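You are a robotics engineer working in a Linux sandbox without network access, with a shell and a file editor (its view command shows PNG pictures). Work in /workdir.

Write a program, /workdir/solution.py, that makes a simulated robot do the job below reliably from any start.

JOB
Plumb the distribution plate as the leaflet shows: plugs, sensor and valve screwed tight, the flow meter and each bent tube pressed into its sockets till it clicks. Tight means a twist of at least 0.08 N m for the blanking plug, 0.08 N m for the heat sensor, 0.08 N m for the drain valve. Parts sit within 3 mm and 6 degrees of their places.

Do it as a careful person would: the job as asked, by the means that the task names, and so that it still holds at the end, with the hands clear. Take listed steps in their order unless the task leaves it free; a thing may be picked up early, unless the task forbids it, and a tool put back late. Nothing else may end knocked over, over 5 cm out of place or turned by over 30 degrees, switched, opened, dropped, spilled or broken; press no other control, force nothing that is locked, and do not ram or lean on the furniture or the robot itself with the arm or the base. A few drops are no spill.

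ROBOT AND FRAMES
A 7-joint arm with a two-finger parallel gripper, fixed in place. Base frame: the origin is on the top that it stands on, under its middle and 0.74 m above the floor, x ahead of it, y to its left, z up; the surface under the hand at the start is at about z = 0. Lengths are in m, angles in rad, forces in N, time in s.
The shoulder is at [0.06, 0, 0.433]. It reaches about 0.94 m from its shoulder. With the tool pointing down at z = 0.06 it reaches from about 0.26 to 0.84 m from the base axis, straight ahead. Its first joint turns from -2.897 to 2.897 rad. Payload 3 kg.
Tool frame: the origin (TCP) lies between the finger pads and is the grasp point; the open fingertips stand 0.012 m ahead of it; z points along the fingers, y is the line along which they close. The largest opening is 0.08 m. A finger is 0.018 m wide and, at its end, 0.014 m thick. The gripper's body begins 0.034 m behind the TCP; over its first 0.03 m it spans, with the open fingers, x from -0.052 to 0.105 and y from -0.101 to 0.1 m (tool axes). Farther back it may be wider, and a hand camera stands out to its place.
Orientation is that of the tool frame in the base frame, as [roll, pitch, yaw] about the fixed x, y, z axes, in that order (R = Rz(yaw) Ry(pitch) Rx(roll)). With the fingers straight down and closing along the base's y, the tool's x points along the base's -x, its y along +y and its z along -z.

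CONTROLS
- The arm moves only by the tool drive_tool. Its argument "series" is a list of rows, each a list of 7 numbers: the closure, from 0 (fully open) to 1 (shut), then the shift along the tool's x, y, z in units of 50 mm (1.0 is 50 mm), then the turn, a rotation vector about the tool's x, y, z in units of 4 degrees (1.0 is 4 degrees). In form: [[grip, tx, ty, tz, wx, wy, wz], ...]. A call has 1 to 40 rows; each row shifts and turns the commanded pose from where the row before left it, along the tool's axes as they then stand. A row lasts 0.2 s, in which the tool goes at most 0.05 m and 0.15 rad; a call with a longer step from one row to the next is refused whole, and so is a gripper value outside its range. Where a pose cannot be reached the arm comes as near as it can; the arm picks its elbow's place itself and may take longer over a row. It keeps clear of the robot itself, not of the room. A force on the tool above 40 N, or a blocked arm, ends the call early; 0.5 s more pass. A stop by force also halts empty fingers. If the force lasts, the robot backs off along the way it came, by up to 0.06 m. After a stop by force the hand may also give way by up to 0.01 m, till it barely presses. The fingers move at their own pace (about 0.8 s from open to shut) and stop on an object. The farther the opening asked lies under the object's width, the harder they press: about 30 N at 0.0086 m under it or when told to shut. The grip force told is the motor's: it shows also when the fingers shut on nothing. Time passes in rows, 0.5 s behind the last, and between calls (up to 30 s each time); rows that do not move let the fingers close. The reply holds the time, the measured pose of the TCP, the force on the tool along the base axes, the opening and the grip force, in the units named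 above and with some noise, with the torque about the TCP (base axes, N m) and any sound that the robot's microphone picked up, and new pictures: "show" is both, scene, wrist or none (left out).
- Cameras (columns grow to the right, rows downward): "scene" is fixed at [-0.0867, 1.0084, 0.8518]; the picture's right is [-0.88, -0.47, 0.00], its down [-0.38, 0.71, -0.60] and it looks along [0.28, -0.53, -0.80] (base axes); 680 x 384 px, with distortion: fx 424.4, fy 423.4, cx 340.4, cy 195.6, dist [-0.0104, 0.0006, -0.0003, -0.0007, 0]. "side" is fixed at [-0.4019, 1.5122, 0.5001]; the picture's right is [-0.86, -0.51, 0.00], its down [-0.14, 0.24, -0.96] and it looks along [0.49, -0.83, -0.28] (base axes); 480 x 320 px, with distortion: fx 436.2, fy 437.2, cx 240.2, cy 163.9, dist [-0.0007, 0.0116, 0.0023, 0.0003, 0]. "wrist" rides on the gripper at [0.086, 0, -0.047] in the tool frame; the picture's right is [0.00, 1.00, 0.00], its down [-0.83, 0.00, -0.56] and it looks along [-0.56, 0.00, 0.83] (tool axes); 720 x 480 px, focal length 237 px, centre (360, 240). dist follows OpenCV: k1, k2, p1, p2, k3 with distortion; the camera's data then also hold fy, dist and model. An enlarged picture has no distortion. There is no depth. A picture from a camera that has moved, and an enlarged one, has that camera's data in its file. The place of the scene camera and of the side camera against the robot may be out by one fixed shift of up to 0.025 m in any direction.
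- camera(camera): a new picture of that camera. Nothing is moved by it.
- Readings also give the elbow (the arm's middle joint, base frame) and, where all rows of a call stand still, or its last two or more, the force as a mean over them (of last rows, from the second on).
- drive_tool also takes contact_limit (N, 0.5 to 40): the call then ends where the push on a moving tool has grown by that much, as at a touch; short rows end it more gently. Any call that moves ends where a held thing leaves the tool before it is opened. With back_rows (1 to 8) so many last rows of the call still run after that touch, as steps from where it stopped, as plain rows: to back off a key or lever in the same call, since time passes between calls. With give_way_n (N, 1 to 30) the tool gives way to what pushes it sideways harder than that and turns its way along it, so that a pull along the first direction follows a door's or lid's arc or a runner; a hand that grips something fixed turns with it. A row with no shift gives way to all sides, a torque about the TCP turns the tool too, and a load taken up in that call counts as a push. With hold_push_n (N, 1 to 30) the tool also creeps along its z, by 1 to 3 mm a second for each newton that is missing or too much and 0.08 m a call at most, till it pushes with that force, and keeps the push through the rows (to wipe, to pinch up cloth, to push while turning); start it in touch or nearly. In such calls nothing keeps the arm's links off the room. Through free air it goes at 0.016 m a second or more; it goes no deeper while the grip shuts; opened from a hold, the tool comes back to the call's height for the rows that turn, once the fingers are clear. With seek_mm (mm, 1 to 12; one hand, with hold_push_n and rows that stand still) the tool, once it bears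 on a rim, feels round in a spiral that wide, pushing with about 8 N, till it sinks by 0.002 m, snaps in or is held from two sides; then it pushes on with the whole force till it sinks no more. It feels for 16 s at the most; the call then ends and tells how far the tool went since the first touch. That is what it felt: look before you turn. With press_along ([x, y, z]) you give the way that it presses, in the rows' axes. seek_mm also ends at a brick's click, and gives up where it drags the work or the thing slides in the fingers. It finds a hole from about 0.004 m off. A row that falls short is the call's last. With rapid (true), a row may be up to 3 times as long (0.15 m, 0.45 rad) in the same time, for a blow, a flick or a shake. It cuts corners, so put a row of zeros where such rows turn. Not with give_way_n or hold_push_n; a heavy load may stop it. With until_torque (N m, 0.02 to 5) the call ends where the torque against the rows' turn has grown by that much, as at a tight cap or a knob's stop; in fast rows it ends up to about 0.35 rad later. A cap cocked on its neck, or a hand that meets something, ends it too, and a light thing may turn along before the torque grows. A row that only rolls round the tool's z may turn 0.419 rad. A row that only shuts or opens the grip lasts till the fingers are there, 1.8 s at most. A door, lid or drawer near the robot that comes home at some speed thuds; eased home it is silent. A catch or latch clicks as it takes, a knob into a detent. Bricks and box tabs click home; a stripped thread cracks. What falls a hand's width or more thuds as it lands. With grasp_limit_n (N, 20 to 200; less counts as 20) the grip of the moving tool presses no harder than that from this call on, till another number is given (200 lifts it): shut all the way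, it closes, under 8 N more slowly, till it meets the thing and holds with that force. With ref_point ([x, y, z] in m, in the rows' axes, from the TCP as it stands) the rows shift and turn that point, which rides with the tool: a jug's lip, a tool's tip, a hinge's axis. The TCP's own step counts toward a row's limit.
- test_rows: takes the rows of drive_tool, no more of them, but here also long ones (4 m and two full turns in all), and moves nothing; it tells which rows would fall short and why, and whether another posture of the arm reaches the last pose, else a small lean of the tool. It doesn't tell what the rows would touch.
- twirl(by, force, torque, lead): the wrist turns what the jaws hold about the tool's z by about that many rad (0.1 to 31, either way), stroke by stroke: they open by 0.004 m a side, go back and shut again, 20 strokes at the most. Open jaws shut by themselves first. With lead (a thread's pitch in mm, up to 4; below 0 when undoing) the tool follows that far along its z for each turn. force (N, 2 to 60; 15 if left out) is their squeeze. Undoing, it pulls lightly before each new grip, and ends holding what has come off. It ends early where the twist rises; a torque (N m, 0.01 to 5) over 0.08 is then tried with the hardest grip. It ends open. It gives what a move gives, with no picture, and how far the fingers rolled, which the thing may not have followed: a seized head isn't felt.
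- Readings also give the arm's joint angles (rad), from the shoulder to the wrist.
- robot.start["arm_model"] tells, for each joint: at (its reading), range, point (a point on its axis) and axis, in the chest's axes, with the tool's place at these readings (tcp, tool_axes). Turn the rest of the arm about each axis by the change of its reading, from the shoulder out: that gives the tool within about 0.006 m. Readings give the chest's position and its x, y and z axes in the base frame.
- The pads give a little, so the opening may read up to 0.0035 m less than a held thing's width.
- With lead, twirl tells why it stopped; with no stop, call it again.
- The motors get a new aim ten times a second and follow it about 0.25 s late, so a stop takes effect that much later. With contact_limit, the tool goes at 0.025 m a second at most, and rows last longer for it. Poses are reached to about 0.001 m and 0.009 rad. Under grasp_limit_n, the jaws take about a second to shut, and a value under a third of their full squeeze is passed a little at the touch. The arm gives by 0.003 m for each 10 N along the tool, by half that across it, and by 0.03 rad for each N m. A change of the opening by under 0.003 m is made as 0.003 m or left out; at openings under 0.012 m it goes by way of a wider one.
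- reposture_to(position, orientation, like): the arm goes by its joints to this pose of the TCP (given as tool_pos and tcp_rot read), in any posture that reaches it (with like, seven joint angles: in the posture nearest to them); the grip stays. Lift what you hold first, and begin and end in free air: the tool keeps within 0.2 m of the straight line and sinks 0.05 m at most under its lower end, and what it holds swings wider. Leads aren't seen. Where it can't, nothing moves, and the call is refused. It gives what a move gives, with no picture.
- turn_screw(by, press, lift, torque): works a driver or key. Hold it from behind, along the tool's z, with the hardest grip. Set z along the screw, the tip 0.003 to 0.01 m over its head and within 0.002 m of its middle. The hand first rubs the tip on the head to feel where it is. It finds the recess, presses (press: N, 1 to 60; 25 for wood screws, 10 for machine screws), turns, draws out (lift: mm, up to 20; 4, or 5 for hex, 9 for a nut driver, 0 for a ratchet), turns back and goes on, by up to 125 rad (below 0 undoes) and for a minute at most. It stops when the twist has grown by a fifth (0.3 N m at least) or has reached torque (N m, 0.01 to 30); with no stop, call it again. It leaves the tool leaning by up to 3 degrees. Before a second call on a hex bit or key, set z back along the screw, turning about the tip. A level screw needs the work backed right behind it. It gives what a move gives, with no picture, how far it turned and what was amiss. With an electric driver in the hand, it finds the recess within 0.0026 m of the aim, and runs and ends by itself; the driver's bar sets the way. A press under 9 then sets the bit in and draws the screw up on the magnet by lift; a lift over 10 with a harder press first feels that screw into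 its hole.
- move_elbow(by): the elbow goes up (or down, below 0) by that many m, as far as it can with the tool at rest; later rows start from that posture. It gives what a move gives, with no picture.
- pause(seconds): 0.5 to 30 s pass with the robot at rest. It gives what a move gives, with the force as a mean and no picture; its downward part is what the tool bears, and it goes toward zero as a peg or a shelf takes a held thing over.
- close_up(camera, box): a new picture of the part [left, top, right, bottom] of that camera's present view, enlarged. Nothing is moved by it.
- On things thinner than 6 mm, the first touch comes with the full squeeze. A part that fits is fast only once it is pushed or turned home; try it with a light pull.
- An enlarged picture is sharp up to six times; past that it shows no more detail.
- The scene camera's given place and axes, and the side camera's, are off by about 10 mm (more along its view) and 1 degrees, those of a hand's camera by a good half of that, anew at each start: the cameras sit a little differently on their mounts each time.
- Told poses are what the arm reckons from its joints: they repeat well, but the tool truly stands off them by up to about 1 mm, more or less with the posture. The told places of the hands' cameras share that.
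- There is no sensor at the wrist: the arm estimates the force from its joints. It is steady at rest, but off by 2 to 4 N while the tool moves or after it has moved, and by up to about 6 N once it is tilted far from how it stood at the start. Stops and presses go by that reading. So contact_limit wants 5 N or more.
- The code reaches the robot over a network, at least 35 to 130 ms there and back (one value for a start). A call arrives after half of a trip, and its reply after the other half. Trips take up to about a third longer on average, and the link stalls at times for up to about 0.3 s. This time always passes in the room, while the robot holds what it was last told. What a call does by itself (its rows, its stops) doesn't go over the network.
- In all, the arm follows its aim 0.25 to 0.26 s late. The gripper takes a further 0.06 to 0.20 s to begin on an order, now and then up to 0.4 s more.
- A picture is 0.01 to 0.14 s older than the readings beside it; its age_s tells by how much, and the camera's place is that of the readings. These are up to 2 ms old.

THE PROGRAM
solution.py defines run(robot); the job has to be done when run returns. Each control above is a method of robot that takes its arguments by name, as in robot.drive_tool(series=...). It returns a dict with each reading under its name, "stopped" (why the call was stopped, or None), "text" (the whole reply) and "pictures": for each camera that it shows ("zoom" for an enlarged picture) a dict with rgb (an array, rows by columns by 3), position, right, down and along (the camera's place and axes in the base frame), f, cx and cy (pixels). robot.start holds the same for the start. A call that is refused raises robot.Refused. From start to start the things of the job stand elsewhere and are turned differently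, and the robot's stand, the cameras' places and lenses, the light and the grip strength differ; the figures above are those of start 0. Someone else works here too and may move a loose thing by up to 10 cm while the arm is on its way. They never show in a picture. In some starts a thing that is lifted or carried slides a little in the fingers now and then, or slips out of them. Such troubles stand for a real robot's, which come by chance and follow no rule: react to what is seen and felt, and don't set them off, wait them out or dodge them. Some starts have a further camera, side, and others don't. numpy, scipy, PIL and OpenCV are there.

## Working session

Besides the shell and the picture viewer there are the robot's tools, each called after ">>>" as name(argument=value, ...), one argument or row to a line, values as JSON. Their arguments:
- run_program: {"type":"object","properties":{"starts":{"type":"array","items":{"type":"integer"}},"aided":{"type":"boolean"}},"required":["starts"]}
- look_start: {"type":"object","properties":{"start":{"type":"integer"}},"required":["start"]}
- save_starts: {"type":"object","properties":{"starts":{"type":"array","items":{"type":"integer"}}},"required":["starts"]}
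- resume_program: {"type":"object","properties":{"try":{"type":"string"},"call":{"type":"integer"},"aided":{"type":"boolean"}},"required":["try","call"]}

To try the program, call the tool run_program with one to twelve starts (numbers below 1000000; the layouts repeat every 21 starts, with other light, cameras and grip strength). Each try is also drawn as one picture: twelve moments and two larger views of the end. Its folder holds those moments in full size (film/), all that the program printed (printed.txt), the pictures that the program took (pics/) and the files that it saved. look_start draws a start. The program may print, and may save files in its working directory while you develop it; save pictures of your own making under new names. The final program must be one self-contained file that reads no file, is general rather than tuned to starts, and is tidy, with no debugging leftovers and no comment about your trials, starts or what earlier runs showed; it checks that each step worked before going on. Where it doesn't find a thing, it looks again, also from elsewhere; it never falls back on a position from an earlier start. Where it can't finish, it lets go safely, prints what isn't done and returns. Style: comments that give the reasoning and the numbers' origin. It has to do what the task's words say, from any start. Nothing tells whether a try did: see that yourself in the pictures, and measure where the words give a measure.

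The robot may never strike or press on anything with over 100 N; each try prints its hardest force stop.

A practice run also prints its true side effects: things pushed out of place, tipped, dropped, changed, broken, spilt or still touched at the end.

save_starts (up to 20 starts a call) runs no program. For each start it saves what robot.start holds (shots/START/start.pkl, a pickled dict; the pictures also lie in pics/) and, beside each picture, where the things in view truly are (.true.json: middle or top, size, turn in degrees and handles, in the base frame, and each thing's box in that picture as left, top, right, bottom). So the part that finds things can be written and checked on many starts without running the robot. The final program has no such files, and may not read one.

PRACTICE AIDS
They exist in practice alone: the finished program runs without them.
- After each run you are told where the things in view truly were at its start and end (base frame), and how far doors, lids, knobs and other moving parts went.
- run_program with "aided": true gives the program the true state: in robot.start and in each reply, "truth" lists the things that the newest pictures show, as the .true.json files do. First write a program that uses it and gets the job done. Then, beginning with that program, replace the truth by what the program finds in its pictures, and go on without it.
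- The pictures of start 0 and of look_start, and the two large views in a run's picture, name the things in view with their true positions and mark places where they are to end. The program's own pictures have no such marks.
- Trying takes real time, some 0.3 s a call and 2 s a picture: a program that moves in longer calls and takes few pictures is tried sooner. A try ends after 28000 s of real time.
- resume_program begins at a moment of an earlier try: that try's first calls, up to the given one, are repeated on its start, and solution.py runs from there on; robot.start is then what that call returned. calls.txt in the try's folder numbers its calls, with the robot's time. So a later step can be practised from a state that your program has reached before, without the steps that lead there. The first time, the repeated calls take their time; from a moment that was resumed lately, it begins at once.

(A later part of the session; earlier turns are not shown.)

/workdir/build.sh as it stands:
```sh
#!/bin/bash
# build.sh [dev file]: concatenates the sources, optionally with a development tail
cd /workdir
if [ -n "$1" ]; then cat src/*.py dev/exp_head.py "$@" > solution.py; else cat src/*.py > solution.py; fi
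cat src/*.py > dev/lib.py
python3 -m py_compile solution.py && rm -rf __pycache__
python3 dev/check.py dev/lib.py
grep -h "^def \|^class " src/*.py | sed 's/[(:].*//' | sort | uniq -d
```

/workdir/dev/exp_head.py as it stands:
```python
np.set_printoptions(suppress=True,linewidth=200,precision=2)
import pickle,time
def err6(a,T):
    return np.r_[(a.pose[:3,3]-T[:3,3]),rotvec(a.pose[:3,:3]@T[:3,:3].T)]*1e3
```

>>> resume_program(
  try="041_start44",
  call=1162,
  aided=true,
)

```text
start 44: the program ran to its end; ended at 1690 s after 0 calls; force stops 0; side effects: none; picture: runs/042_start44/film.png
truly, at the start (base frame, m): blanking plug middle [0.284, 0.101, 0.008], turned 139.0 degrees; blanking plug middle [0.356, 0.04, 0.008], turned -29.0 degrees; blanking plug middle [0.26, -0.219, 0.008], turned 70.0 degrees; heat sensor middle [0.226, -0.042, 0.02], turned 45.0 degrees; drain valve middle [0.198, -0.071, 0.024], turned 45.0 degrees; flow meter middle [0.463, -0.176, 0.014], turned -162.0 degrees; red bent tube middle [0.366, 0.258, 0.025], turned 88.0 degrees; white bent tube middle [0.52, -0.054, 0.026], turned 177.0 degrees; blue bent tube middle [0.665, 0.269, 0.029], turned -135.0 degrees; gold bent tube middle [0.55, 0.275, 0.037], turned 144.0 degrees; green bent tube middle [0.647, 0.086, 0.036], turned -143.0 degrees; orange bent tube middle [0.311, -0.136, 0.051], turned -135.0 degrees; silver bent tube middle [0.767, 0.369, 0.052], turned -11.0 degrees; leaflet middle [0.725, -0.088, 0.133], turned -134.0 degrees
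truly, at the end (base frame, m): blanking plug middle [0.548, 0.272, 0.041], turned -100.0 degrees; blanking plug middle [0.477, -0.011, 0.041], turned 166.0 degrees; blanking plug middle [0.442, 0.166, 0.041], turned -152.0 degrees; heat sensor middle [0.477, 0.201, 0.047], turned 1.0 degrees; drain valve middle [0.371, 0.095, 0.052], turned 6.0 degrees; flow meter middle [0.53, 0.042, 0.049], turned 45.0 degrees; red bent tube middle [0.586, 0.235, 0.033], turned -161.0 degrees; white bent tube middle [0.548, 0.166, 0.054], turned -135.0 degrees; blue bent tube middle [0.442, 0.095, 0.053], turned -135.0 degrees; gold bent tube middle [0.385, -0.337, 0.037], turned -147.0 degrees; green bent tube middle [0.647, 0.086, 0.036], turned -143.0 degrees; orange bent tube middle [0.311, -0.136, 0.051], turned -135.0 degrees; silver bent tube middle [0.767, 0.369, 0.052], turned -11.0 degrees; leaflet middle [0.725, -0.088, 0.133], turned -134.0 degrees; thumb nut middle [0.871, 0.475, 0.012], turned 45.0 degrees; mounting spring middle [0.843, 0.503, 0.013], turned -135.0 degrees
Not done: red tube, green tube, gold tube, silver tube, orange tube.
```

```bash
cd /workdir; head -20 runs/042_start44/log.txt | cut -c1-250; cat runs/042_start44/printed.txt | head
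```

```text
2762 1689 TIMEUP
2762 1689 TIMEUP
2762 1689 TIMEUP
2762 1689 TIMEUP
2762 1689 TIMEUP
2762 1689 TIMEUP
2762 1689 TIMEUP
2762 1689 TIMEUP
2762 1689 TIMEUP
2762 1689 TIMEUP
2762 1689 TIMEUP
2762 1689 TIMEUP
2762 1689 TIMEUP
2762 1689 TIMEUP
2762 1689 TIMEUP
Not done: red tube, green tube, gold tube, silver tube, orange tube.
```

```bash
cd /workdir; cat > /tmp/o.py <<'E'
RESUME='/workdir/runs/041_start44/k1162_cell.pkl';ONLY={8};LIMIT=600
_run=run
def run(robot):
    global _T0
    _T0=time.time();_run(robot)
E
./build.sh dev/log.py /tmp/o.py
```

```text
(no output)
```

>>> resume_program(
  try="041_start44",
  call=1162,
  aided=true,
)

```text
start 44: the program ran to its end; ended at 1857 s after 127 calls; force stops 0; side effects: none; picture: runs/043_start44/film.png
truly, at the start (base frame, m): blanking plug middle [0.284, 0.101, 0.008], turned 139.0 degrees; blanking plug middle [0.356, 0.04, 0.008], turned -29.0 degrees; blanking plug middle [0.26, -0.219, 0.008], turned 70.0 degrees; heat sensor middle [0.226, -0.042, 0.02], turned 45.0 degrees; drain valve middle [0.198, -0.071, 0.024], turned 45.0 degrees; flow meter middle [0.463, -0.176, 0.014], turned -162.0 degrees; red bent tube middle [0.366, 0.258, 0.025], turned 88.0 degrees; white bent tube middle [0.52, -0.054, 0.026], turned 177.0 degrees; blue bent tube middle [0.665, 0.269, 0.029], turned -135.0 degrees; gold bent tube middle [0.55, 0.275, 0.037], turned 144.0 degrees; green bent tube middle [0.647, 0.086, 0.036], turned -143.0 degrees; orange bent tube middle [0.311, -0.136, 0.051], turned -135.0 degrees; silver bent tube middle [0.767, 0.369, 0.052], turned -11.0 degrees; leaflet middle [0.725, -0.088, 0.133], turned -134.0 degrees
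truly, at the end (base frame, m): blanking plug middle [0.548, 0.272, 0.041], turned -100.0 degrees; blanking plug middle [0.477, -0.011, 0.041], turned 166.0 degrees; blanking plug middle [0.442, 0.166, 0.041], turned -152.0 degrees; heat sensor middle [0.477, 0.201, 0.047], turned 1.0 degrees; drain valve middle [0.371, 0.095, 0.052], turned 6.0 degrees; flow meter middle [0.53, 0.042, 0.049], turned 45.0 degrees; red bent tube middle [0.636, 0.148, 0.053], turned 45.0 degrees; white bent tube middle [0.548, 0.166, 0.054], turned -135.0 degrees; blue bent tube middle [0.442, 0.095, 0.053], turned -135.0 degrees; gold bent tube middle [0.385, -0.337, 0.037], turned -147.0 degrees; green bent tube middle [0.647, 0.086, 0.036], turned -143.0 degrees; orange bent tube middle [0.311, -0.136, 0.051], turned -135.0 degrees; silver bent tube middle [0.767, 0.369, 0.052], turned -11.0 degrees; leaflet middle [0.725, -0.088, 0.133], turned -134.0 degrees
Not done: green tube, gold tube, silver tube, orange tube.
```

```bash
cd /workdir; cut -c1-170 runs/043_start44/log.txt | head -30; ./build.sh; awk 'length>120' src/*.py; cp solution.py dev/keep/solution_v3.py; rm -rf dev/keep/src_v3; cp -r src dev/keep/src_v3; ls runs | sed 's/.*start//' | sort -n | uniq | tr '\n' ' '
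```

```text
  16 1697 inspect red 0.76 [585.86 236.29  32.93] lean 90 err [-0.2  1.5 -0.1] tilt 90.3/90
  18 1697 plan red 2.93 t0/0 hold [0. 0. 4.] lean90 rough False
  41 1708   hover [0.82 0.87 0.7  0.71] [21. 23. 19. 23.] [-0.02 -0.14  0.2 ]
  58 1714 took call 1178 w 62.6 short [0.09 0.   0.48]
  98 1725    STOP 1187 drive_tool stopped in row 7: touch [420.8 419.7  15.7] [2.0, -0.2, -0.4]
 105 1733 set down, call 1191
 132 1743 inspect red 0.85 [436.03 406.71   7.36] lean 90 err [-1.1  0.8  0.4] tilt 90.2/90
 132 1743 plan red 2.72 t30/54 hold [25.  0. 23.] lean5 False
 145 1751   hover [0.89 0.82 0.88 0.75] [23. 22. 22. 19.] [-0.1  -0.07  0.09]
 151 1757 took call 1209 w 13.6 short [-0.3   0.   -0.03]
 169 1767   inhand 0.59 #0 [0.59 0.76] [14. 10.] shift [-2.9 -0.1 -0.6] rot [-0.5  1.   0. ] err [ 0.3  0.3 -3. ] tilt 5.1/9
 177 1771    STOP 1220 drive_tool stopped in row 6: touch [372.  362.4  22.8] [1.4, 2.7, 0.8]
 178 1773    STOP 1221 drive_tool stopped in row 3: touch [372.3 362.6  22.6] [0.9, 3.8, -0.7]
 183 1779 set down, call 1224
 194 1789    wrist out [ 0.42  0.83  0.17  0.3  -0.38  0.67] True
 201 1793 inspect red 0.76 [349.86 379.77  23.52] lean 0 err [-0.1 -0.2 -1.6] tilt 0.2/0
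 201 1793 plan red 0.09 t0/0 hold [ 0.  0. 40.] True
 211 1800   hover [0.75 0.92 0.92 0.93] [13. 18. 18. 11.] [ 0.22 -0.11 -0.18]
 225 1806 took call 1244 w 13.3 short [ 0.7   0.   -0.02]
 257 1815   inhand 0.72 #0 [0.87 0.7 ] [16. 11.] shift [-0.8  0.1  0.4] rot [ 0.9 -0.4 -0. ] err [-0.4 -0.6 -0.6] tilt 1.3/1
 272 1819   inhand 0.66 #0 [0.78 0.67] [16. 11.] shift [-0.9  0.1  0.4] rot [ 0.9 -0.5 -0. ] err [-0.3  0.1 -0.5] tilt 0.4/0
 295 1833   bear 12 True [0.6 0.2 0.8] z 4.9
 334 1847   bear 28 True [-11.2  -0.6  23.6] z -0.1
 364 1854 SEAT red [-0.1  0.1] err [ 0.1  0.2 -1.3] tilt 0.0/0 call 1288
0 1 5 6 8 10 11 12 15 21 22 23 24 25 26 27 28 29 30 31 32 33 34 35 36 37 38 39 40 41 44 46 47 48 49 50 52 53 54 57 105 107 109 112 113 114 115 116 117 118 119 120 
```

>>> run_program(
  starts=[85,87,89,90,100,101,102,103,104,93,92,88],
)

```text
start 85: the program ran to its end; ended at 14 s after 4 calls; force stops 0; side effects: none; picture: runs/044_start85/film.png
truly, at the start (base frame, m): blanking plug middle [0.101, 0.494, 0.008], turned 131.0 degrees; blanking plug middle [0.451, 0.322, 0.008], turned -56.0 degrees; blanking plug middle [0.05, 0.39, 0.008], turned 41.0 degrees; heat sensor middle [0.449, 0.27, 0.014], turned -168.0 degrees; drain valve middle [0.226, 0.284, 0.019], turned -118.0 degrees; flow meter middle [0.439, 0.13, 0.022], turned 166.0 degrees; red bent tube middle [0.31, 0.25, 0.029], turned 0.0 degrees; white bent tube middle [0.3, 0.2, 0.03], turned -45.0 degrees; blue bent tube middle [0.422, 0.57, 0.025], turned -7.0 degrees; gold bent tube middle [0.195, 0.596, 0.037], turned -171.0 degrees; green bent tube middle [0.28, 0.757, 0.04], turned -18.0 degrees; orange bent tube middle [0.316, 0.124, 0.051], turned -90.0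 degrees; silver bent tube middle [0.281, 0.804, 0.052], turned 34.0 degrees
truly, at the end (base frame, m): blanking plug middle [0.101, 0.494, 0.008], turned 131.0 degrees; blanking plug middle [0.451, 0.322, 0.008], turned -56.0 degrees; blanking plug middle [0.05, 0.39, 0.008], turned 41.0 degrees; heat sensor middle [0.449, 0.27, 0.014], turned -168.0 degrees; drain valve middle [0.226, 0.284, 0.019], turned -118.0 degrees; flow meter middle [0.439, 0.13, 0.022], turned 166.0 degrees; red bent tube middle [0.31, 0.25, 0.029], turned 0.0 degrees; white bent tube middle [0.3, 0.2, 0.03], turned -45.0 degrees; blue bent tube middle [0.422, 0.57, 0.025], turned -7.0 degrees; gold bent tube middle [0.195, 0.596, 0.037], turned -171.0 degrees; green bent tube middle [0.28, 0.757, 0.04], turned -18.0 degrees; orange bent tube middle [0.316, 0.124, 0.051], turned -90.0 degrees; silver bent tube middle [0.281, 0.804, 0.052], turned 34.0 degrees
Trying again, since there is no clear way to a pose.
Trying again, since there is no clear way to a pose.
Trying again, since there is no clear way to a pose.
Not done: blanking plug, blanking plug, blanking plug, drain valve, heat sensor, flow meter, blue tube, white tube, red tube, green tube, gold tube, silver tube, orange tube.

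start 87: the program ran to its end; ended at 1892 s after 1015 calls; force stops 0; side effects: none; picture: runs/044_start87/film.png
truly, at the start (base frame, m): blanking plug middle [0.483, 0.181, 0.008], turned -37.0 degrees; blanking plug middle [0.111, 0.326, 0.008], turned -39.0 degrees; blanking plug middle [0.19, 0.17, 0.013], turned 90.0 degrees; heat sensor middle [0.407, 0.32, 0.014], turned 39.0 degrees; drain valve middle [0.127, 0.477, 0.019], turned 87.0 degrees; flow meter middle [0.453, 0.049, 0.021], turned -141.0 degrees; red bent tube middle [0.242, 0.261, 0.025], turned 75.0 degrees; white bent tube middle [0.404, 0.402, 0.026], turned 62.0 degrees; blue bent tube middle [0.28, 0.66, 0.029], turned -90.0 degrees; gold bent tube middle [0.272, 0.709, 0.041], turned -27.0 degrees; green bent tube middle [0.28, 0.757, 0.04], turned -18.0 degrees; orange bent tube middle [0.316, 0.124, 0.051], turned -90.0 degrees; silver bent tube middle [0.281, 0.804, 0.052], turned 34.0 degrees; leaflet middle [0.576, 0.444, 0.133], turned -91.0 degrees
truly, at the end (base frame, m): blanking plug middle [0.195, 0.58, 0.037], turned -161.0 degrees; blanking plug middle [0.195, 0.43, 0.037], turned -81.0 degrees; blanking plug middle [0.345, 0.33, 0.037], turned 87.0 degrees; heat sensor middle [0.195, 0.48, 0.043], turned 152.0 degrees; drain valve middle [0.195, 0.33, 0.048], turned 77.0 degrees; flow meter middle [0.345, 0.405, 0.049], turned -90.0 degrees; red bent tube middle [0.345, 0.555, 0.053], turned -90.0 degrees; white bent tube middle [0.27, 0.505, 0.054], turned 90.0 degrees; blue bent tube middle [0.245, 0.38, 0.053], turned -90.0 degrees; gold bent tube middle [0.269, 0.381, 0.065], turned 90.0 degrees; green bent tube middle [0.269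, 0.506, 0.065], turned 90.0 degrees; orange bent tube middle [0.246, 0.554, 0.075], turned -90.0 degrees; silver bent tube middle [0.294, 0.404, 0.076], turned -90.0 degrees; leaflet middle [0.576, 0.444, 0.133], turned -91.0 degrees
All parts are fitted.

start 89: the program ran to its end; ended at 2069 s after 1104 calls; force stops 0; side effects: none; picture: runs/044_start89/film.png
truly, at the start (base frame, m): blanking plug middle [0.31, -0.112, 0.008], turned -145.0 degrees; blanking plug middle [0.074, -0.225, 0.008], turned -176.0 degrees; blanking plug middle [0.251, -0.14, 0.008], turned 165.0 degrees; heat sensor middle [0.376, -0.078, 0.014], turned -29.0 degrees; drain valve middle [0.165, -0.497, 0.019], turned 16.0 degrees; flow meter middle [0.536, -0.42, 0.021], turned 19.0 degrees; red bent tube middle [0.215, -0.482, 0.025], turned 72.0 degrees; white bent tube middle [0.2, -0.3, 0.03], turned -135.0 degrees; blue bent tube middle [0.66, -0.28, 0.029], turned -180.0 degrees; gold bent tube middle [0.709, -0.272, 0.041], turned -117.0 degrees; green bent tube middle [0.757, -0.281, 0.04], turned -108.0 degrees; orange bent tube middle [0.351, -0.411, 0.034], turned 89.0 degrees; silver bent tube middle [0.804, -0.281, 0.052], turned -56.0 degrees; leaflet middle [0.455, -0.574, 0.133], turned -180.0 degrees
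truly, at the end (base frame, m): blanking plug middle [0.58, -0.195, 0.037], turned -173.0 degrees; blanking plug middle [0.33, -0.345, 0.037], turned -148.0 degrees; blanking plug middle [0.43, -0.195, 0.037], turned -166.0 degrees; heat sensor middle [0.48, -0.195, 0.043], turned -62.0 degrees; drain valve middle [0.33, -0.195, 0.048], turned -87.0 degrees; flow meter middle [0.405, -0.345, 0.049], turned 0.0 degrees; red bent tube middle [0.555, -0.345, 0.053], turned 0.0 degrees; white bent tube middle [0.505, -0.27, 0.054], turned 0.0 degrees; blue bent tube middle [0.38, -0.245, 0.053], turned 180.0 degrees; gold bent tube middle [0.381, -0.269, 0.065], turned 0.0 degrees; green bent tube middle [0.504, -0.271, 0.065], turned 180.0 degrees; orange bent tube middle [0.554, -0.246, 0.075], turned -180.0 degrees; silver bent tube middle [0.404, -0.294, 0.076], turned -180.0 degrees; leaflet middle [0.455, -0.574, 0.133], turned -180.0 degrees
Trying again, since the orange tube is not in the fingers.
Trying again, since the red tube did not click.
Trying again, since the orange tube did not click.
All parts are fitted.

start 90: the program ran to its end; ended at 2183 s after 1144 calls; force stops 1, the hardest at 40 N; side effects: none; picture: runs/044_start90/film.png
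truly, at the start (base frame, m): blanking plug middle [0.232, 0.189, 0.008], turned 73.0 degrees; blanking plug middle [0.346, 0.279, 0.009], turned 179.0 degrees; blanking plug middle [0.409, 0.464, 0.008], turned 42.0 degrees; heat sensor middle [0.465, 0.131, 0.014], turned 106.0 degrees; drain valve middle [0.503, 0.054, 0.019], turned -53.0 degrees; flow meter middle [0.419, 0.309, 0.014], turned 170.0 degrees; red bent tube middle [0.476, 0.194, 0.025], turned 4.0 degrees; white bent tube middle [0.147, 0.321, 0.026], turned 63.0 degrees; blue bent tube middle [0.12, 0.6, 0.025], turned 166.0 degrees; gold bent tube middle [0.272, 0.709, 0.041], turned -27.0 degrees; green bent tube middle [0.28, 0.757, 0.04], turned -18.0 degrees; orange bent tube middle [0.316, 0.124, 0.051], turned -90.0 degrees; silver bent tube middle [0.281, 0.804, 0.052], turned 34.0 degrees; leaflet middle [0.581, 0.509, 0.133], turned -90.0 degrees
truly, at the end (base frame, m): blanking plug middle [0.195, 0.43, 0.037], turned -106.0 degrees; blanking plug middle [0.345, 0.33, 0.037], turned -150.0 degrees; blanking plug middle [0.195, 0.58, 0.037], turned 29.0 degrees; heat sensor middle [0.195, 0.48, 0.043], turned -108.0 degrees; drain valve middle [0.195, 0.33, 0.048], turned -91.0 degrees; flow meter middle [0.345, 0.405, 0.049], turned -90.0 degrees; red bent tube middle [0.345, 0.555, 0.053], turned -90.0 degrees; white bent tube middle [0.27, 0.505, 0.054], turned 90.0 degrees; blue bent tube middle [0.245, 0.38, 0.053], turned -90.0 degrees; gold bent tube middle [0.269, 0.381, 0.065], turned 90.0 degrees; green bent tube middle [0.269, 0.506, 0.065], turned 90.0 degrees; orange bent tube middle [0.246, 0.554, 0.075], turned -90.0 degrees; silver bent tube middle [0.294,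 0.404, 0.076], turned -90.0 degrees; leaflet middle [0.581, 0.509, 0.133], turned -90.0 degrees
All parts are fitted.

start 100: the program ran to its end; ended at 1996 s after 1022 calls; force stops 0; side effects: none; picture: runs/044_start100/film.png
truly, at the start (base frame, m): blanking plug middle [0.118, -0.54, 0.008], turned -102.0 degrees; blanking plug middle [0.223, -0.132, 0.008], turned 101.0 degrees; blanking plug middle [0.142, -0.417, 0.008], turned 74.0 degrees; heat sensor middle [0.445, -0.093, 0.014], turned -37.0 degrees; drain valve middle [0.09, -0.19, 0.024], turned 0.0 degrees; flow meter middle [0.511, -0.439, 0.021], turned -172.0 degrees; red bent tube middle [0.428, -0.429, 0.025], turned 100.0 degrees; white bent tube middle [0.2, -0.3, 0.03], turned -135.0 degrees; blue bent tube middle [0.66, -0.28, 0.029], turned 180.0 degrees; gold bent tube middle [0.709, -0.272, 0.041], turned -117.0 degrees; green bent tube middle [0.757, -0.281, 0.04], turned -108.0 degrees; orange bent tube middle [0.124, -0.316, 0.051], turned -180.0 degrees; silver bent tube middle [0.804, -0.281, 0.052], turned -56.0 degrees
truly, at the end (base frame, m): blanking plug middle [0.33, -0.345, 0.037], turned -85.0 degrees; blanking plug middle [0.58, -0.195, 0.037], turned -37.0 degrees; blanking plug middle [0.43, -0.195, 0.037], turned -86.0 degrees; heat sensor middle [0.48, -0.195, 0.043], turned 130.0 degrees; drain valve middle [0.33, -0.195, 0.048], turned 30.0 degrees; flow meter middle [0.405, -0.345, 0.049], turned 180.0 degrees; red bent tube middle [0.555, -0.345, 0.053], turned -180.0 degrees; white bent tube middle [0.505, -0.27, 0.054], turned -180.0 degrees; blue bent tube middle [0.38, -0.245, 0.053], turned 0.0 degrees; gold bent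 tube middle [0.381, -0.269, 0.065], turned 0.0 degrees; green bent tube middle [0.504, -0.271, 0.065], turned 180.0 degrees; orange bent tube middle [0.554, -0.246, 0.075], turned -180.0 degrees; silver bent tube middle [0.404, -0.294, 0.076], turned 180.0 degrees; leaflet middle [0.456, -0.577, 0.133], turned -180.0 degrees
All parts are fitted.

start 101: the program ran to its end; ended at 1899 s after 1007 calls; force stops 0; side effects: none; picture: runs/044_start101/film.png
truly, at the start (base frame, m): blanking plug middle [0.031, -0.223, 0.008], turned -83.0 degrees; blanking plug middle [0.208, -0.445, 0.008], turned -153.0 degrees; blanking plug middle [0.276, -0.113, 0.008], turned -89.0 degrees; heat sensor middle [0.439, -0.111, 0.014], turned -99.0 degrees; drain valve middle [0.311, -0.055, 0.019], turned 16.0 degrees; flow meter middle [0.292, -0.426, 0.014], turned 40.0 degrees; red bent tube middle [0.25, -0.31, 0.029], turned -90.0 degrees; white bent tube middle [0.413, -0.416, 0.026], turned -62.0 degrees; blue bent tube middle [0.66, -0.28, 0.029], turned 180.0 degrees; gold bent tube middle [0.709, -0.272, 0.041], turned -117.0 degrees; green bent tube middle [0.757, -0.281, 0.04], turned -108.0 degrees; orange bent tube middle [0.124, -0.316, 0.051], turned -180.0 degrees; silver bent tube middle [0.804, -0.281, 0.052], turned -56.0 degrees; leaflet middle [0.455, -0.574, 0.133], turned 180.0 degrees
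truly, at the end (base frame, m): blanking plug middle [0.43, -0.195, 0.037], turned -174.0 degrees; blanking plug middle [0.33, -0.345, 0.037], turned -103.0 degrees; blanking plug middle [0.58, -0.195, 0.037], turned -50.0 degrees; heat sensor middle [0.48, -0.195, 0.043], turned 140.0 degrees; drain valve middle [0.33, -0.195, 0.048], turned 81.0 degrees; flow meter middle [0.405, -0.345, 0.049], turned -180.0 degrees; red bent tube middle [0.555, -0.345, 0.053], turned -180.0 degrees; white bent tube middle [0.505, -0.27, 0.055], turned 0.0 degrees; blue bent tube middle [0.38, -0.245, 0.053], turned -180.0 degrees; gold bent tube middle [0.381, -0.269, 0.065], turned 0.0 degrees; green bent tube middle [0.504, -0.271, 0.065], turned -180.0 degrees; orange bent tube middle [0.554, -0.246, 0.075], turned 180.0 degrees; silver bent tube middle [0.404, -0.294, 0.076], turned 180.0 degrees; leaflet middle [0.455, -0.574, 0.133], turned 180.0 degrees
All parts are fitted.

start 102: the program ran to its end; ended at 1928 s after 1023 calls; force stops 0; side effects: none; picture: runs/044_start102/film.png
truly, at the start (base frame, m): blanking plug middle [0.109, 0.327, 0.008], turned 91.0 degrees; blanking plug middle [0.277, 0.027, 0.008], turned -138.0 degrees; blanking plug middle [0.15, 0.25, 0.008], turned -20.0 degrees; heat sensor middle [0.486, 0.09, 0.014], turned -32.0 degrees; drain valve middle [0.226, 0.194, 0.019], turned -11.0 degrees; flow meter middle [0.447, 0.196, 0.021], turned -27.0 degrees; red bent tube middle [0.403, 0.402, 0.025], turned -135.0 degrees; white bent tube middle [0.3, 0.2, 0.03], turned -45.0 degrees; blue bent tube middle [0.141, 0.605, 0.028], turned 108.0 degrees; gold bent tube middle [0.272, 0.709, 0.041], turned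 -27.0 degrees; green bent tube middle [0.28, 0.757, 0.04], turned -18.0 degrees; orange bent tube middle [0.316, 0.124, 0.051], turned -90.0 degrees; silver bent tube middle [0.281, 0.804, 0.052], turned 34.0 degrees
truly, at the end (base frame, m): blanking plug middle [0.195, 0.43, 0.037], turned -102.0 degrees; blanking plug middle [0.345, 0.33, 0.037], turned 1.0 degrees; blanking plug middle [0.195, 0.58, 0.037], turned -2.0 degrees; heat sensor middle [0.195, 0.48, 0.043], turned -121.0 degrees; drain valve middle [0.195, 0.33, 0.048], turned -157.0 degrees; flow meter middle [0.345, 0.405, 0.049], turned -90.0 degrees; red bent tube middle [0.345, 0.555, 0.053], turned 90.0 degrees; white bent tube middle [0.27, 0.505, 0.054], turned 90.0 degrees; blue bent tube middle [0.245, 0.38, 0.053], turned -90.0 degrees; gold bent tube middle [0.269, 0.381, 0.065], turned 90.0 degrees; green bent tube middle [0.271, 0.504, 0.065], turned -90.0 degrees; orange bent tube middle [0.246, 0.554, 0.075], turned -90.0 degrees; silver bent tube middle [0.294, 0.404, 0.076], turned -90.0 degrees; leaflet middle [0.569, 0.5, 0.133], turned -87.0 degrees
All parts are fitted.

start 103: the program ran to its end; ended at 2134 s after 1094 calls; force stops 0; side effects: none; picture: runs/044_start103/film.png
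truly, at the start (base frame, m): blanking plug middle [0.41, 0.456, 0.008], turned 160.0 degrees; blanking plug middle [0.295, 0.284, 0.008], turned -104.0 degrees; blanking plug middle [0.19, 0.17, 0.013], turned 90.0 degrees; heat sensor middle [0.457, 0.19, 0.014], turned -173.0 degrees; drain valve middle [0.41, 0.283, 0.019], turned -156.0 degrees; flow meter middle [0.149, 0.365, 0.021], turned 83.0 degrees; red bent tube middle [0.053, 0.38, 0.025], turned 10.0 degrees; white bent tube middle [0.3, 0.2, 0.03], turned -45.0 degrees; blue bent tube middle [0.28, 0.66, 0.029], turned -90.0 degrees; gold bent tube middle [0.189, 0.593, 0.037], turned -173.0 degrees; green bent tube middle [0.28, 0.757, 0.04], turned -18.0 degrees; orange bent tube middle [0.316, 0.124, 0.051], turned -90.0 degrees; silver bent tube middle [0.281, 0.804, 0.052], turned 34.0 degrees; leaflet middle [0.558, 0.457, 0.133], turned -94.0 degrees
truly, at the end (base frame, m): blanking plug middle [0.195, 0.43, 0.037], turned -176.0 degrees; blanking plug middle [0.195, 0.58, 0.037], turned -88.0 degrees; blanking plug middle [0.345, 0.33, 0.037], turned -41.0 degrees; heat sensor middle [0.195, 0.48, 0.043], turned 100.0 degrees; drain valve middle [0.195, 0.33, 0.048], turned 61.0 degrees; flow meter middle [0.345, 0.405, 0.049], turned -90.0 degrees; red bent tube middle [0.345, 0.555, 0.053], turned 90.0 degrees; white bent tube middle [0.27, 0.505, 0.054], turned -90.0 degrees; blue bent tube middle [0.245, 0.38, 0.053], turned 90.0 degrees; gold bent tube middle [0.271, 0.379, 0.065], turned -90.0 degrees; green bent tube middle [0.269, 0.506, 0.065], turned 90.0 degrees; orange bent tube middle [0.246, 0.554, 0.075], turned -90.0 degrees; silver bent tube middle [0.294, 0.404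, 0.076], turned -90.0 degrees; leaflet middle [0.558, 0.457, 0.133], turned -94.0 degrees
Trying again, since the blanking plug is not in the fingers.
Trying again, since the gold tube has been moved.
All parts are fitted.

start 104: the program ran to its end; ended at 1829 s after 977 calls; force stops 0; side effects: none; picture: runs/044_start104/film.png
truly, at the start (base frame, m): blanking plug middle [0.338, 0.239, 0.008], turned 9.0 degrees; blanking plug middle [0.25, 0.19, 0.008], turned 178.0 degrees; blanking plug middle [0.371, 0.031, 0.008], turned 66.0 degrees; heat sensor middle [0.278, -0.249, 0.014], turned -103.0 degrees; drain valve middle [0.478, -0.234, 0.019], turned 113.0 degrees; flow meter middle [0.633, 0.026, 0.021], turned 88.0 degrees; red bent tube middle [0.517, -0.208, 0.025], turned -50.0 degrees; white bent tube middle [0.354, -0.071, 0.03], turned -90.0 degrees; blue bent tube middle [0.665, 0.269, 0.029], turned -135.0 degrees; gold bent tube middle [0.694, 0.308, 0.041], turned -72.0 degrees; green bent tube middle [0.734, 0.336, 0.04], turned -63.0 degrees; orange bent tube middle [0.311, -0.136, 0.051], turned -135.0 degrees; silver bent tube middle [0.767, 0.369, 0.052], turned -11.0 degrees; leaflet middle [0.727, -0.084, 0.133], turned -135.0 degrees
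truly, at the end (base frame, m): blanking plug middle [0.442, 0.166, 0.037], turned 40.0 degrees; blanking plug middle [0.477, -0.011, 0.037], turned -138.0 degrees; blanking plug middle [0.548, 0.272, 0.037], turned -165.0 degrees; heat sensor middle [0.477, 0.201, 0.043], turned 20.0 degrees; drain valve middle [0.371, 0.095, 0.048], turned 13.0 degrees; flow meter middle [0.53, 0.042, 0.049], turned -135.0 degrees; red bent tube middle [0.636, 0.148, 0.053], turned 45.0 degrees; white bent tube middle [0.548, 0.166, 0.054], turned -135.0 degrees; blue bent tube middle [0.442, 0.095, 0.053], turned 45.0 degrees; gold bent tube middle [0.46, 0.079, 0.065], turned 45.0 degrees; green bent tube middle [0.548, 0.168, 0.065], turned 45.0 degrees; orange bent tube middle [0.566, 0.218, 0.075], turned -135.0 degrees; silver bent tube middle [0.496, 0.078, 0.076], turned 45.0 degrees; leaflet middle [0.727, -0.084, 0.133], turned -135.0 degrees
All parts are fitted.

start 93: the program ran to its end; ended at 2179 s after 1219 calls; force stops 0; side effects: none; picture: runs/044_start93/film.png
truly, at the start (base frame, m): blanking plug middle [0.106, 0.465, 0.008], turned 31.0 degrees; blanking plug middle [0.393, 0.292, 0.008], turned 120.0 degrees; heat sensor middle [0.143, 0.337, 0.014], turned -141.0 degrees; drain valve middle [0.469, 0.199, 0.019], turned -130.0 degrees; flow meter middle [0.452, 0.099, 0.014], turned -102.0 degrees; red bent tube middle [0.436, 0.31, 0.025], turned -105.0 degrees; white bent tube middle [0.3, 0.2, 0.03], turned -45.0 degrees; blue bent tube middle [0.414, 0.492, 0.025], turned -36.0 degrees; gold bent tube middle [0.161, 0.583, 0.04], turned -163.0 degrees; green bent tube middle [0.28, 0.757, 0.04], turned -18.0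 degrees; orange bent tube middle [0.316, 0.124, 0.051], turned -90.0 degrees; silver bent tube middle [0.281, 0.804, 0.052], turned 34.0 degrees; leaflet middle [0.574, 0.455, 0.133], turned -90.0 degrees
truly, at the end (base frame, m): blanking plug middle [0.345, 0.33, 0.037], turned -139.0 degrees; blanking plug middle [0.195, 0.43, 0.037], turned -162.0 degrees; blanking plug middle [0.195, 0.58, 0.037], turned 87.0 degrees; heat sensor middle [0.195, 0.48, 0.043], turned -54.0 degrees; drain valve middle [0.195, 0.33, 0.048], turned 157.0 degrees; flow meter middle [0.345, 0.405, 0.049], turned 90.0 degrees; red bent tube middle [0.345, 0.555, 0.053], turned 90.0 degrees; white bent tube middle [0.27, 0.505, 0.054], turned 90.0 degrees; blue bent tube middle [0.245, 0.38, 0.053], turned 90.0 degrees; gold bent tube middle [0.269, 0.381, 0.065], turned 90.0 degrees; green bent tube middle [0.269, 0.506, 0.065], turned 90.0 degrees; orange bent tube middle [0.246, 0.554, 0.075], turned -90.0 degrees; silver bent tube middle [0.296, 0.406, 0.076], turned 90.0 degrees; leaflet middle [0.574, 0.455, 0.133], turned -90.0 degrees
Trying again, since the fingers met something on their way to the blanking plug.
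Trying again, since the fingers met something on their way to the blanking plug.
All parts are fitted.

start 92: the program ran to its end; ended at 1949 s after 1068 calls; force stops 0; side effects: none; picture: runs/044_start92/film.png
truly, at the start (base frame, m): blanking plug middle [0.323, 0.077, 0.01], turned -158.0 degrees; blanking plug middle [0.392, 0.015, 0.008], turned 172.0 degrees; blanking plug middle [0.363, -0.257, 0.008], turned 29.0 degrees; heat sensor middle [0.248, -0.204, 0.014], turned 100.0 degrees; drain valve middle [0.246, 0.127, 0.019], turned -173.0 degrees; flow meter middle [0.455, -0.189, 0.021], turned -144.0 degrees; red bent tube middle [0.52, -0.058, 0.025], turned 63.0 degrees; white bent tube middle [0.383, 0.201, 0.026], turned -23.0 degrees; blue bent tube middle [0.665, 0.269, 0.029], turned -135.0 degrees; gold bent tube middle [0.694, 0.308, 0.041], turned -72.0 degrees; green bent tube middle [0.734, 0.336, 0.04], turned -63.0 degrees; orange bent tube middle [0.311, -0.136, 0.051], turned -135.0 degrees; silver bent tube middle [0.767, 0.369, 0.052], turned -11.0 degrees
truly, at the end (base frame, m): blanking plug middle [0.477, -0.011, 0.037], turned -63.0 degrees; blanking plug middle [0.548, 0.272, 0.037], turned -172.0 degrees; blanking plug middle [0.442, 0.166, 0.037], turned -55.0 degrees; heat sensor middle [0.477, 0.201, 0.043], turned 166.0 degrees; drain valve middle [0.371, 0.095, 0.048], turned -136.0 degrees; flow meter middle [0.53, 0.042, 0.049], turned -135.0 degrees; red bent tube middle [0.636, 0.148, 0.053], turned 45.0 degrees; white bent tube middle [0.548, 0.166, 0.054], turned -135.0 degrees; blue bent tube middle [0.442, 0.095, 0.053], turned 45.0 degrees; gold bent tube middle [0.46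, 0.079, 0.065], turned 45.0 degrees; green bent tube middle [0.548, 0.168, 0.065], turned 45.0 degrees; orange bent tube middle [0.566, 0.218, 0.075], turned -135.0 degrees; silver bent tube middle [0.496, 0.078, 0.076], turned 45.0 degrees; leaflet middle [0.728, -0.079, 0.133], turned -135.0 degrees
All parts are fitted.

start 88: the program ran to its end; ended at 2120 s after 1073 calls; force stops 0; side effects: none; picture: runs/044_start88/film.png
truly, at the start (base frame, m): blanking plug middle [0.406, 0.299, 0.008], turned 88.0 degrees; blanking plug middle [0.085, 0.408, 0.008], turned 18.0 degrees; blanking plug middle [0.443, 0.149, 0.008], turned -84.0 degrees; heat sensor middle [0.458, 0.113, 0.014], turned 0.0 degrees; drain valve middle [0.19, -0.01, 0.024], turned 90.0 degrees; flow meter middle [0.427, 0.374, 0.021], turned 153.0 degrees; red bent tube middle [0.126, 0.297, 0.025], turned -72.0 degrees; white bent tube middle [0.403, 0.23, 0.026], turned -174.0 degrees; blue bent tube middle [0.259, 0.517, 0.028], turned -88.0 degrees; gold bent tube middle [0.272, 0.609, 0.041], turned -27.0 degrees; green bent tube middle [0.281, 0.657, 0.04], turned -18.0 degrees; orange bent tube middle [0.316, 0.024, 0.051], turned -90.0 degrees; silver bent tube middle [0.281, 0.704, 0.052], turned 34.0 degrees; leaflet middle [0.581, 0.366, 0.133], turned -90.0 degrees
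truly, at the end (base frame, m): blanking plug middle [0.195, 0.48, 0.037], turned -110.0 degrees; blanking plug middle [0.345, 0.23, 0.037], turned -145.0 degrees; blanking plug middle [0.195, 0.33, 0.037], turned 124.0 degrees; heat sensor middle [0.195, 0.38, 0.043], turned 144.0 degrees; drain valve middle [0.195, 0.23, 0.048], turned 163.0 degrees; flow meter middle [0.345, 0.305, 0.049], turned 90.0 degrees; red bent tube middle [0.345, 0.455, 0.053], turned 90.0 degrees; white bent tube middle [0.27, 0.405, 0.054], turned -90.0 degrees; blue bent tube middle [0.245, 0.28, 0.053], turned -90.0 degrees; gold bent tube middle [0.269, 0.281, 0.065], turned 90.0 degrees; green bent tube middle [0.271, 0.404, 0.065], turned -90.0 degrees; orange bent tube middle [0.246, 0.454, 0.075], turned -90.0 degrees; silver bent tube middle [0.296, 0.306, 0.076], turned 90.0 degrees; leaflet middle [0.581, 0.366, 0.133], turned -90.0 degrees
All parts are fitted.
```

```bash
cd /workdir; cat runs/044_start85/calls.txt; ls runs/044_start85/pics; sed -n '/^def match_plate/,/^def calibrate(/p' src/30_view.py
```

```text
1 0.1 s camera
2 4.2 s camera
3 8.4 s camera
4 14.0 s drive_tool
000_scene.json
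000_scene.png
000_side.json
000_side.png
000_wrist.json
000_wrist.png
001_scene.json
001_scene.png
002_scene.json
002_scene.png
003_scene.json
003_scene.png
def match_plate(view, around, reach, yaws, res):
    """Correlates the picture with the channels' pattern near a pose. Gives the score and the pose."""
    rgb = view.rgb.astype(np.float32)
    blue = (rgb[..., 2] - rgb[..., 0]) / (rgb.sum(-1) + 60)
    blue = np.clip(blue - cv2.GaussianBlur(blue, (0, 0), view.f * 0.04), -0.05, 0.1)
    axis = np.arange(-reach - 0.19, reach + 0.19, res)
    top = view.overhead(blue, around, axis, axis, PLATE_TOP)
    top += 0.004 * (np.indices(top.shape).sum(0) % 2)      # a faint chequer keeps blank areas from scoring
    best = -1.0, around
    for yaw in yaws:
        stencil, half = channel_stencil(res, yaw)
        _, score, _, at = cv2.minMaxLoc(cv2.matchTemplate(top, stencil, cv2.TM_CCOEFF_NORMED))
        if score > best[0]:
            best = score, around @ frame(rot(Z * yaw), [*axis[at + half], 0])
    return best


def search_plate(view):
    """The plate anywhere within the arm's reach."""
    _, rough = match_plate(view, frame(p=[*SHOULDER, 0]), 0.75, np.arange(0, 360, 5) * DEG, 0.005)
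    return match_plate(view, rough, 0.02, np.arange(-4, 5) * DEG, 0.002)


def channel_borders():
    """Points on the long sides of the blue channels, with their outward normals."""
    points, normals = [], []
    for a, b in CHANNELS:
        a, b = node(a, PLATE_TOP), node(b, PLATE_TOP)
        along = unit(b - a)
        for s in np.arange(0.002, length(b - a), 0.003):
            for normal in np.cross(Z, along), np.cross(along, Z):
                points.append(a + s * along + CHANNEL_HALF_WIDTH * normal)
                normals.append(normal)
    return np.array(points), np.array(normals)


def measure_channels(view, plate, reach):
    """Finds the channels' borders within reach pixels: model points, pixels and pixel normals."""
    points, normals = channel_borders()
    sight = put(inv(plate), view.eye) - points
    nodes = np.array([node(n)[:2] for n in NODES])
    keep = np.ones(len(points), bool)
    for height in np.linspace(0, SOCKET_TOP - PLATE_TOP, 5):        # not behind a socket
        passing = (points + sight * height / sight[:, 2:])[:, None, :2]
        keep &= length(passing - nodes).min(1) > SOCKET_RADIUS + 0.0025
    uv = view.pixels(put(plate, points))
    keep &= view.shows(uv, reach + 4)
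    points, normals, uv = points[keep], normals[keep], uv[keep]
    if len(points) == 0:
        return points, uv, uv
    along = unit(view.pixels(put(plate, points + 1e-3 * np.cross(normals, Z))) - uv)
    across = along[:, ::-1] * [1, -1]
    across *= np.sign(((view.pixels(put(plate, points + 1e-3 * normals)) - uv) * across).sum(1))[:, None]
    image = view.rgb[..., 2] - np.float32(0.4) * view.rgb[..., 0]
    s = np.arange(-reach - 1, reach + 1.1, 0.5)
    line = uv[:, None] + across[:, None] * s[:, None]
    profile = np.mean([sample(image, line + k * along[:, None]) for k in (-1.5, -0.5, 0.5, 1.5)], 0)
    offset, height = peaks(profile[:, :-2] - profile[:, 2:], s[1:-1])
    good = height > 4
    return points[good], (uv + across * offset[:, None])[good], across[good]


def peaks(curves, s):
    """Place (by a parabola through the top) and height of each row's maximum; 0 high at a row's end."""
    i = curves[:, 1:-1].argmax(1) + 1
    a, b, c = (curves[np.arange(len(i)), i + k] for k in (-1, 0, 1))
    offset = 0.5 * (a - c) / np.minimum(a - 2 * b + c, -1e-6)
    return s[i] + np.clip(offset, -1, 1) * (s[1] - s[0]), np.where((b >= a) & (b >= c), b, 0)


def misfit(view, plate, marks):
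    points, uv, across = marks
    return ((view.pixels(put(plate, points)) - uv) * across).sum(1)


def track_plate(view, plate, reaches, sigma):
    """Fits the plate's pose in one picture; sigma holds its six coordinates near the given pose."""
    step, marks = np.zeros(6), None
    for reach in reaches:
        marks = measure_channels(view, plate @ nudge(step), reach)
        if len(marks[0]) < 20:
            return plate, None
        fit = least_squares(lambda s: np.r_[misfit(view, plate @ nudge(s), marks), s / sigma], step,
                            loss='cauchy', f_scale=reach / 5, x_scale=1e-3)
        step = fit.x
    good = abs(fit.fun[:-6]) < 0.8
    return plate @ nudge(step), [m[good] for m in marks] if good.mean() > 0.5 else None


def adjust(seen, plate, start):
    """The camera's seat and the plate's pose that explain the marks of all pictures best."""
    # The seat is off by some mm and half a degree; the plate is level on the table at z = 0.
    sigma = np.array([0.005, 0.005, 0.01, 0.009, 0.009, 0.009, 0.005, 0.005, 1, 1, 0.0004, 0.001, 0.001, 1])

    def residuals(x):
        parts, seat = [x / sigma], Seat(x)
        for view, marks in seen:
            view.pose = seat.place(view.hand)
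            # A picture's marks share the arm's error of about 0.4 pixels, so they count as six readings.
            parts.append(misfit(view, plate @ nudge(x[8:]), marks) / 0.4 * np.sqrt(6 / max(len(marks[0]), 100)))
        return np.concatenate(parts)

    return least_squares(residuals, start, x_scale=1e-3).x


def calibrate(views, plate):
```

View /workdir/runs/044_start85/pics/001_scene.png

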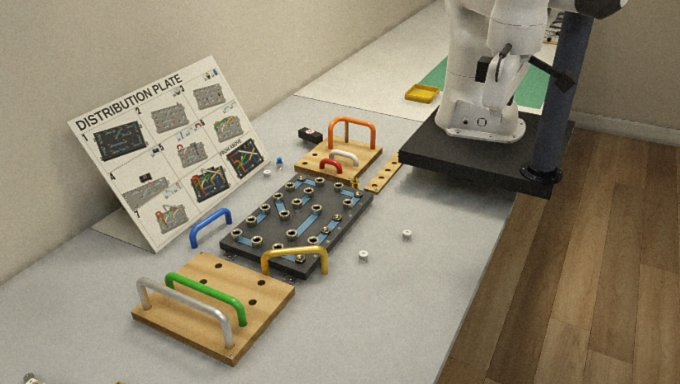

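>>> save_starts(
  starts=[85,1001,1002,1003,1004,1005,1006,1007,1008,1009,1010,1011,1012,1013,1014,1015,1016,1017,1018,1019],
)

```text
shots/85: start.pkl, pics/000_scene.true.json, pics/000_wrist.true.json, pics/000_side.true.json
shots/1001: start.pkl, pics/000_scene.true.json, pics/000_wrist.true.json, pics/000_side.true.json
shots/1002: start.pkl, pics/000_scene.true.json, pics/000_wrist.true.json, pics/000_side.true.json
shots/1003: start.pkl, pics/000_scene.true.json, pics/000_wrist.true.json, pics/000_side.true.json
shots/1004: start.pkl, pics/000_scene.true.json, pics/000_wrist.true.json, pics/000_side.true.json
shots/1005: start.pkl, pics/000_scene.true.json, pics/000_wrist.true.json, pics/000_side.true.json
shots/1006: start.pkl, pics/000_scene.true.json, pics/000_wrist.true.json, pics/000_side.true.json
shots/1007: start.pkl, pics/000_scene.true.json, pics/000_wrist.true.json, pics/000_side.true.json
shots/1008: start.pkl, pics/000_scene.true.json, pics/000_wrist.true.json, pics/000_side.true.json
shots/1009: start.pkl, pics/000_scene.true.json, pics/000_wrist.true.json, pics/000_side.true.json
shots/1010: start.pkl, pics/000_scene.true.json, pics/000_wrist.true.json, pics/000_side.true.json
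shots/1011: start.pkl, pics/000_scene.true.json, pics/000_wrist.true.json, pics/000_side.true.json
shots/1012: start.pkl, pics/000_scene.true.json, pics/000_wrist.true.json, pics/000_side.true.json
shots/1013: start.pkl, pics/000_scene.true.json, pics/000_wrist.true.json, pics/000_side.true.json
shots/1014: start.pkl, pics/000_scene.true.json, pics/000_wrist.true.json, pics/000_side.true.json
shots/1015: start.pkl, pics/000_scene.true.json, pics/000_wrist.true.json, pics/000_side.true.json
shots/1016: start.pkl, pics/000_scene.true.json, pics/000_wrist.true.json, pics/000_side.true.json
shots/1017: start.pkl, pics/000_scene.true.json, pics/000_wrist.true.json, pics/000_side.true.json
shots/1018: start.pkl, pics/000_scene.true.json, pics/000_wrist.true.json, pics/000_side.true.json
shots/1019: start.pkl, pics/000_scene.true.json, pics/000_wrist.true.json, pics/000_side.true.json
```

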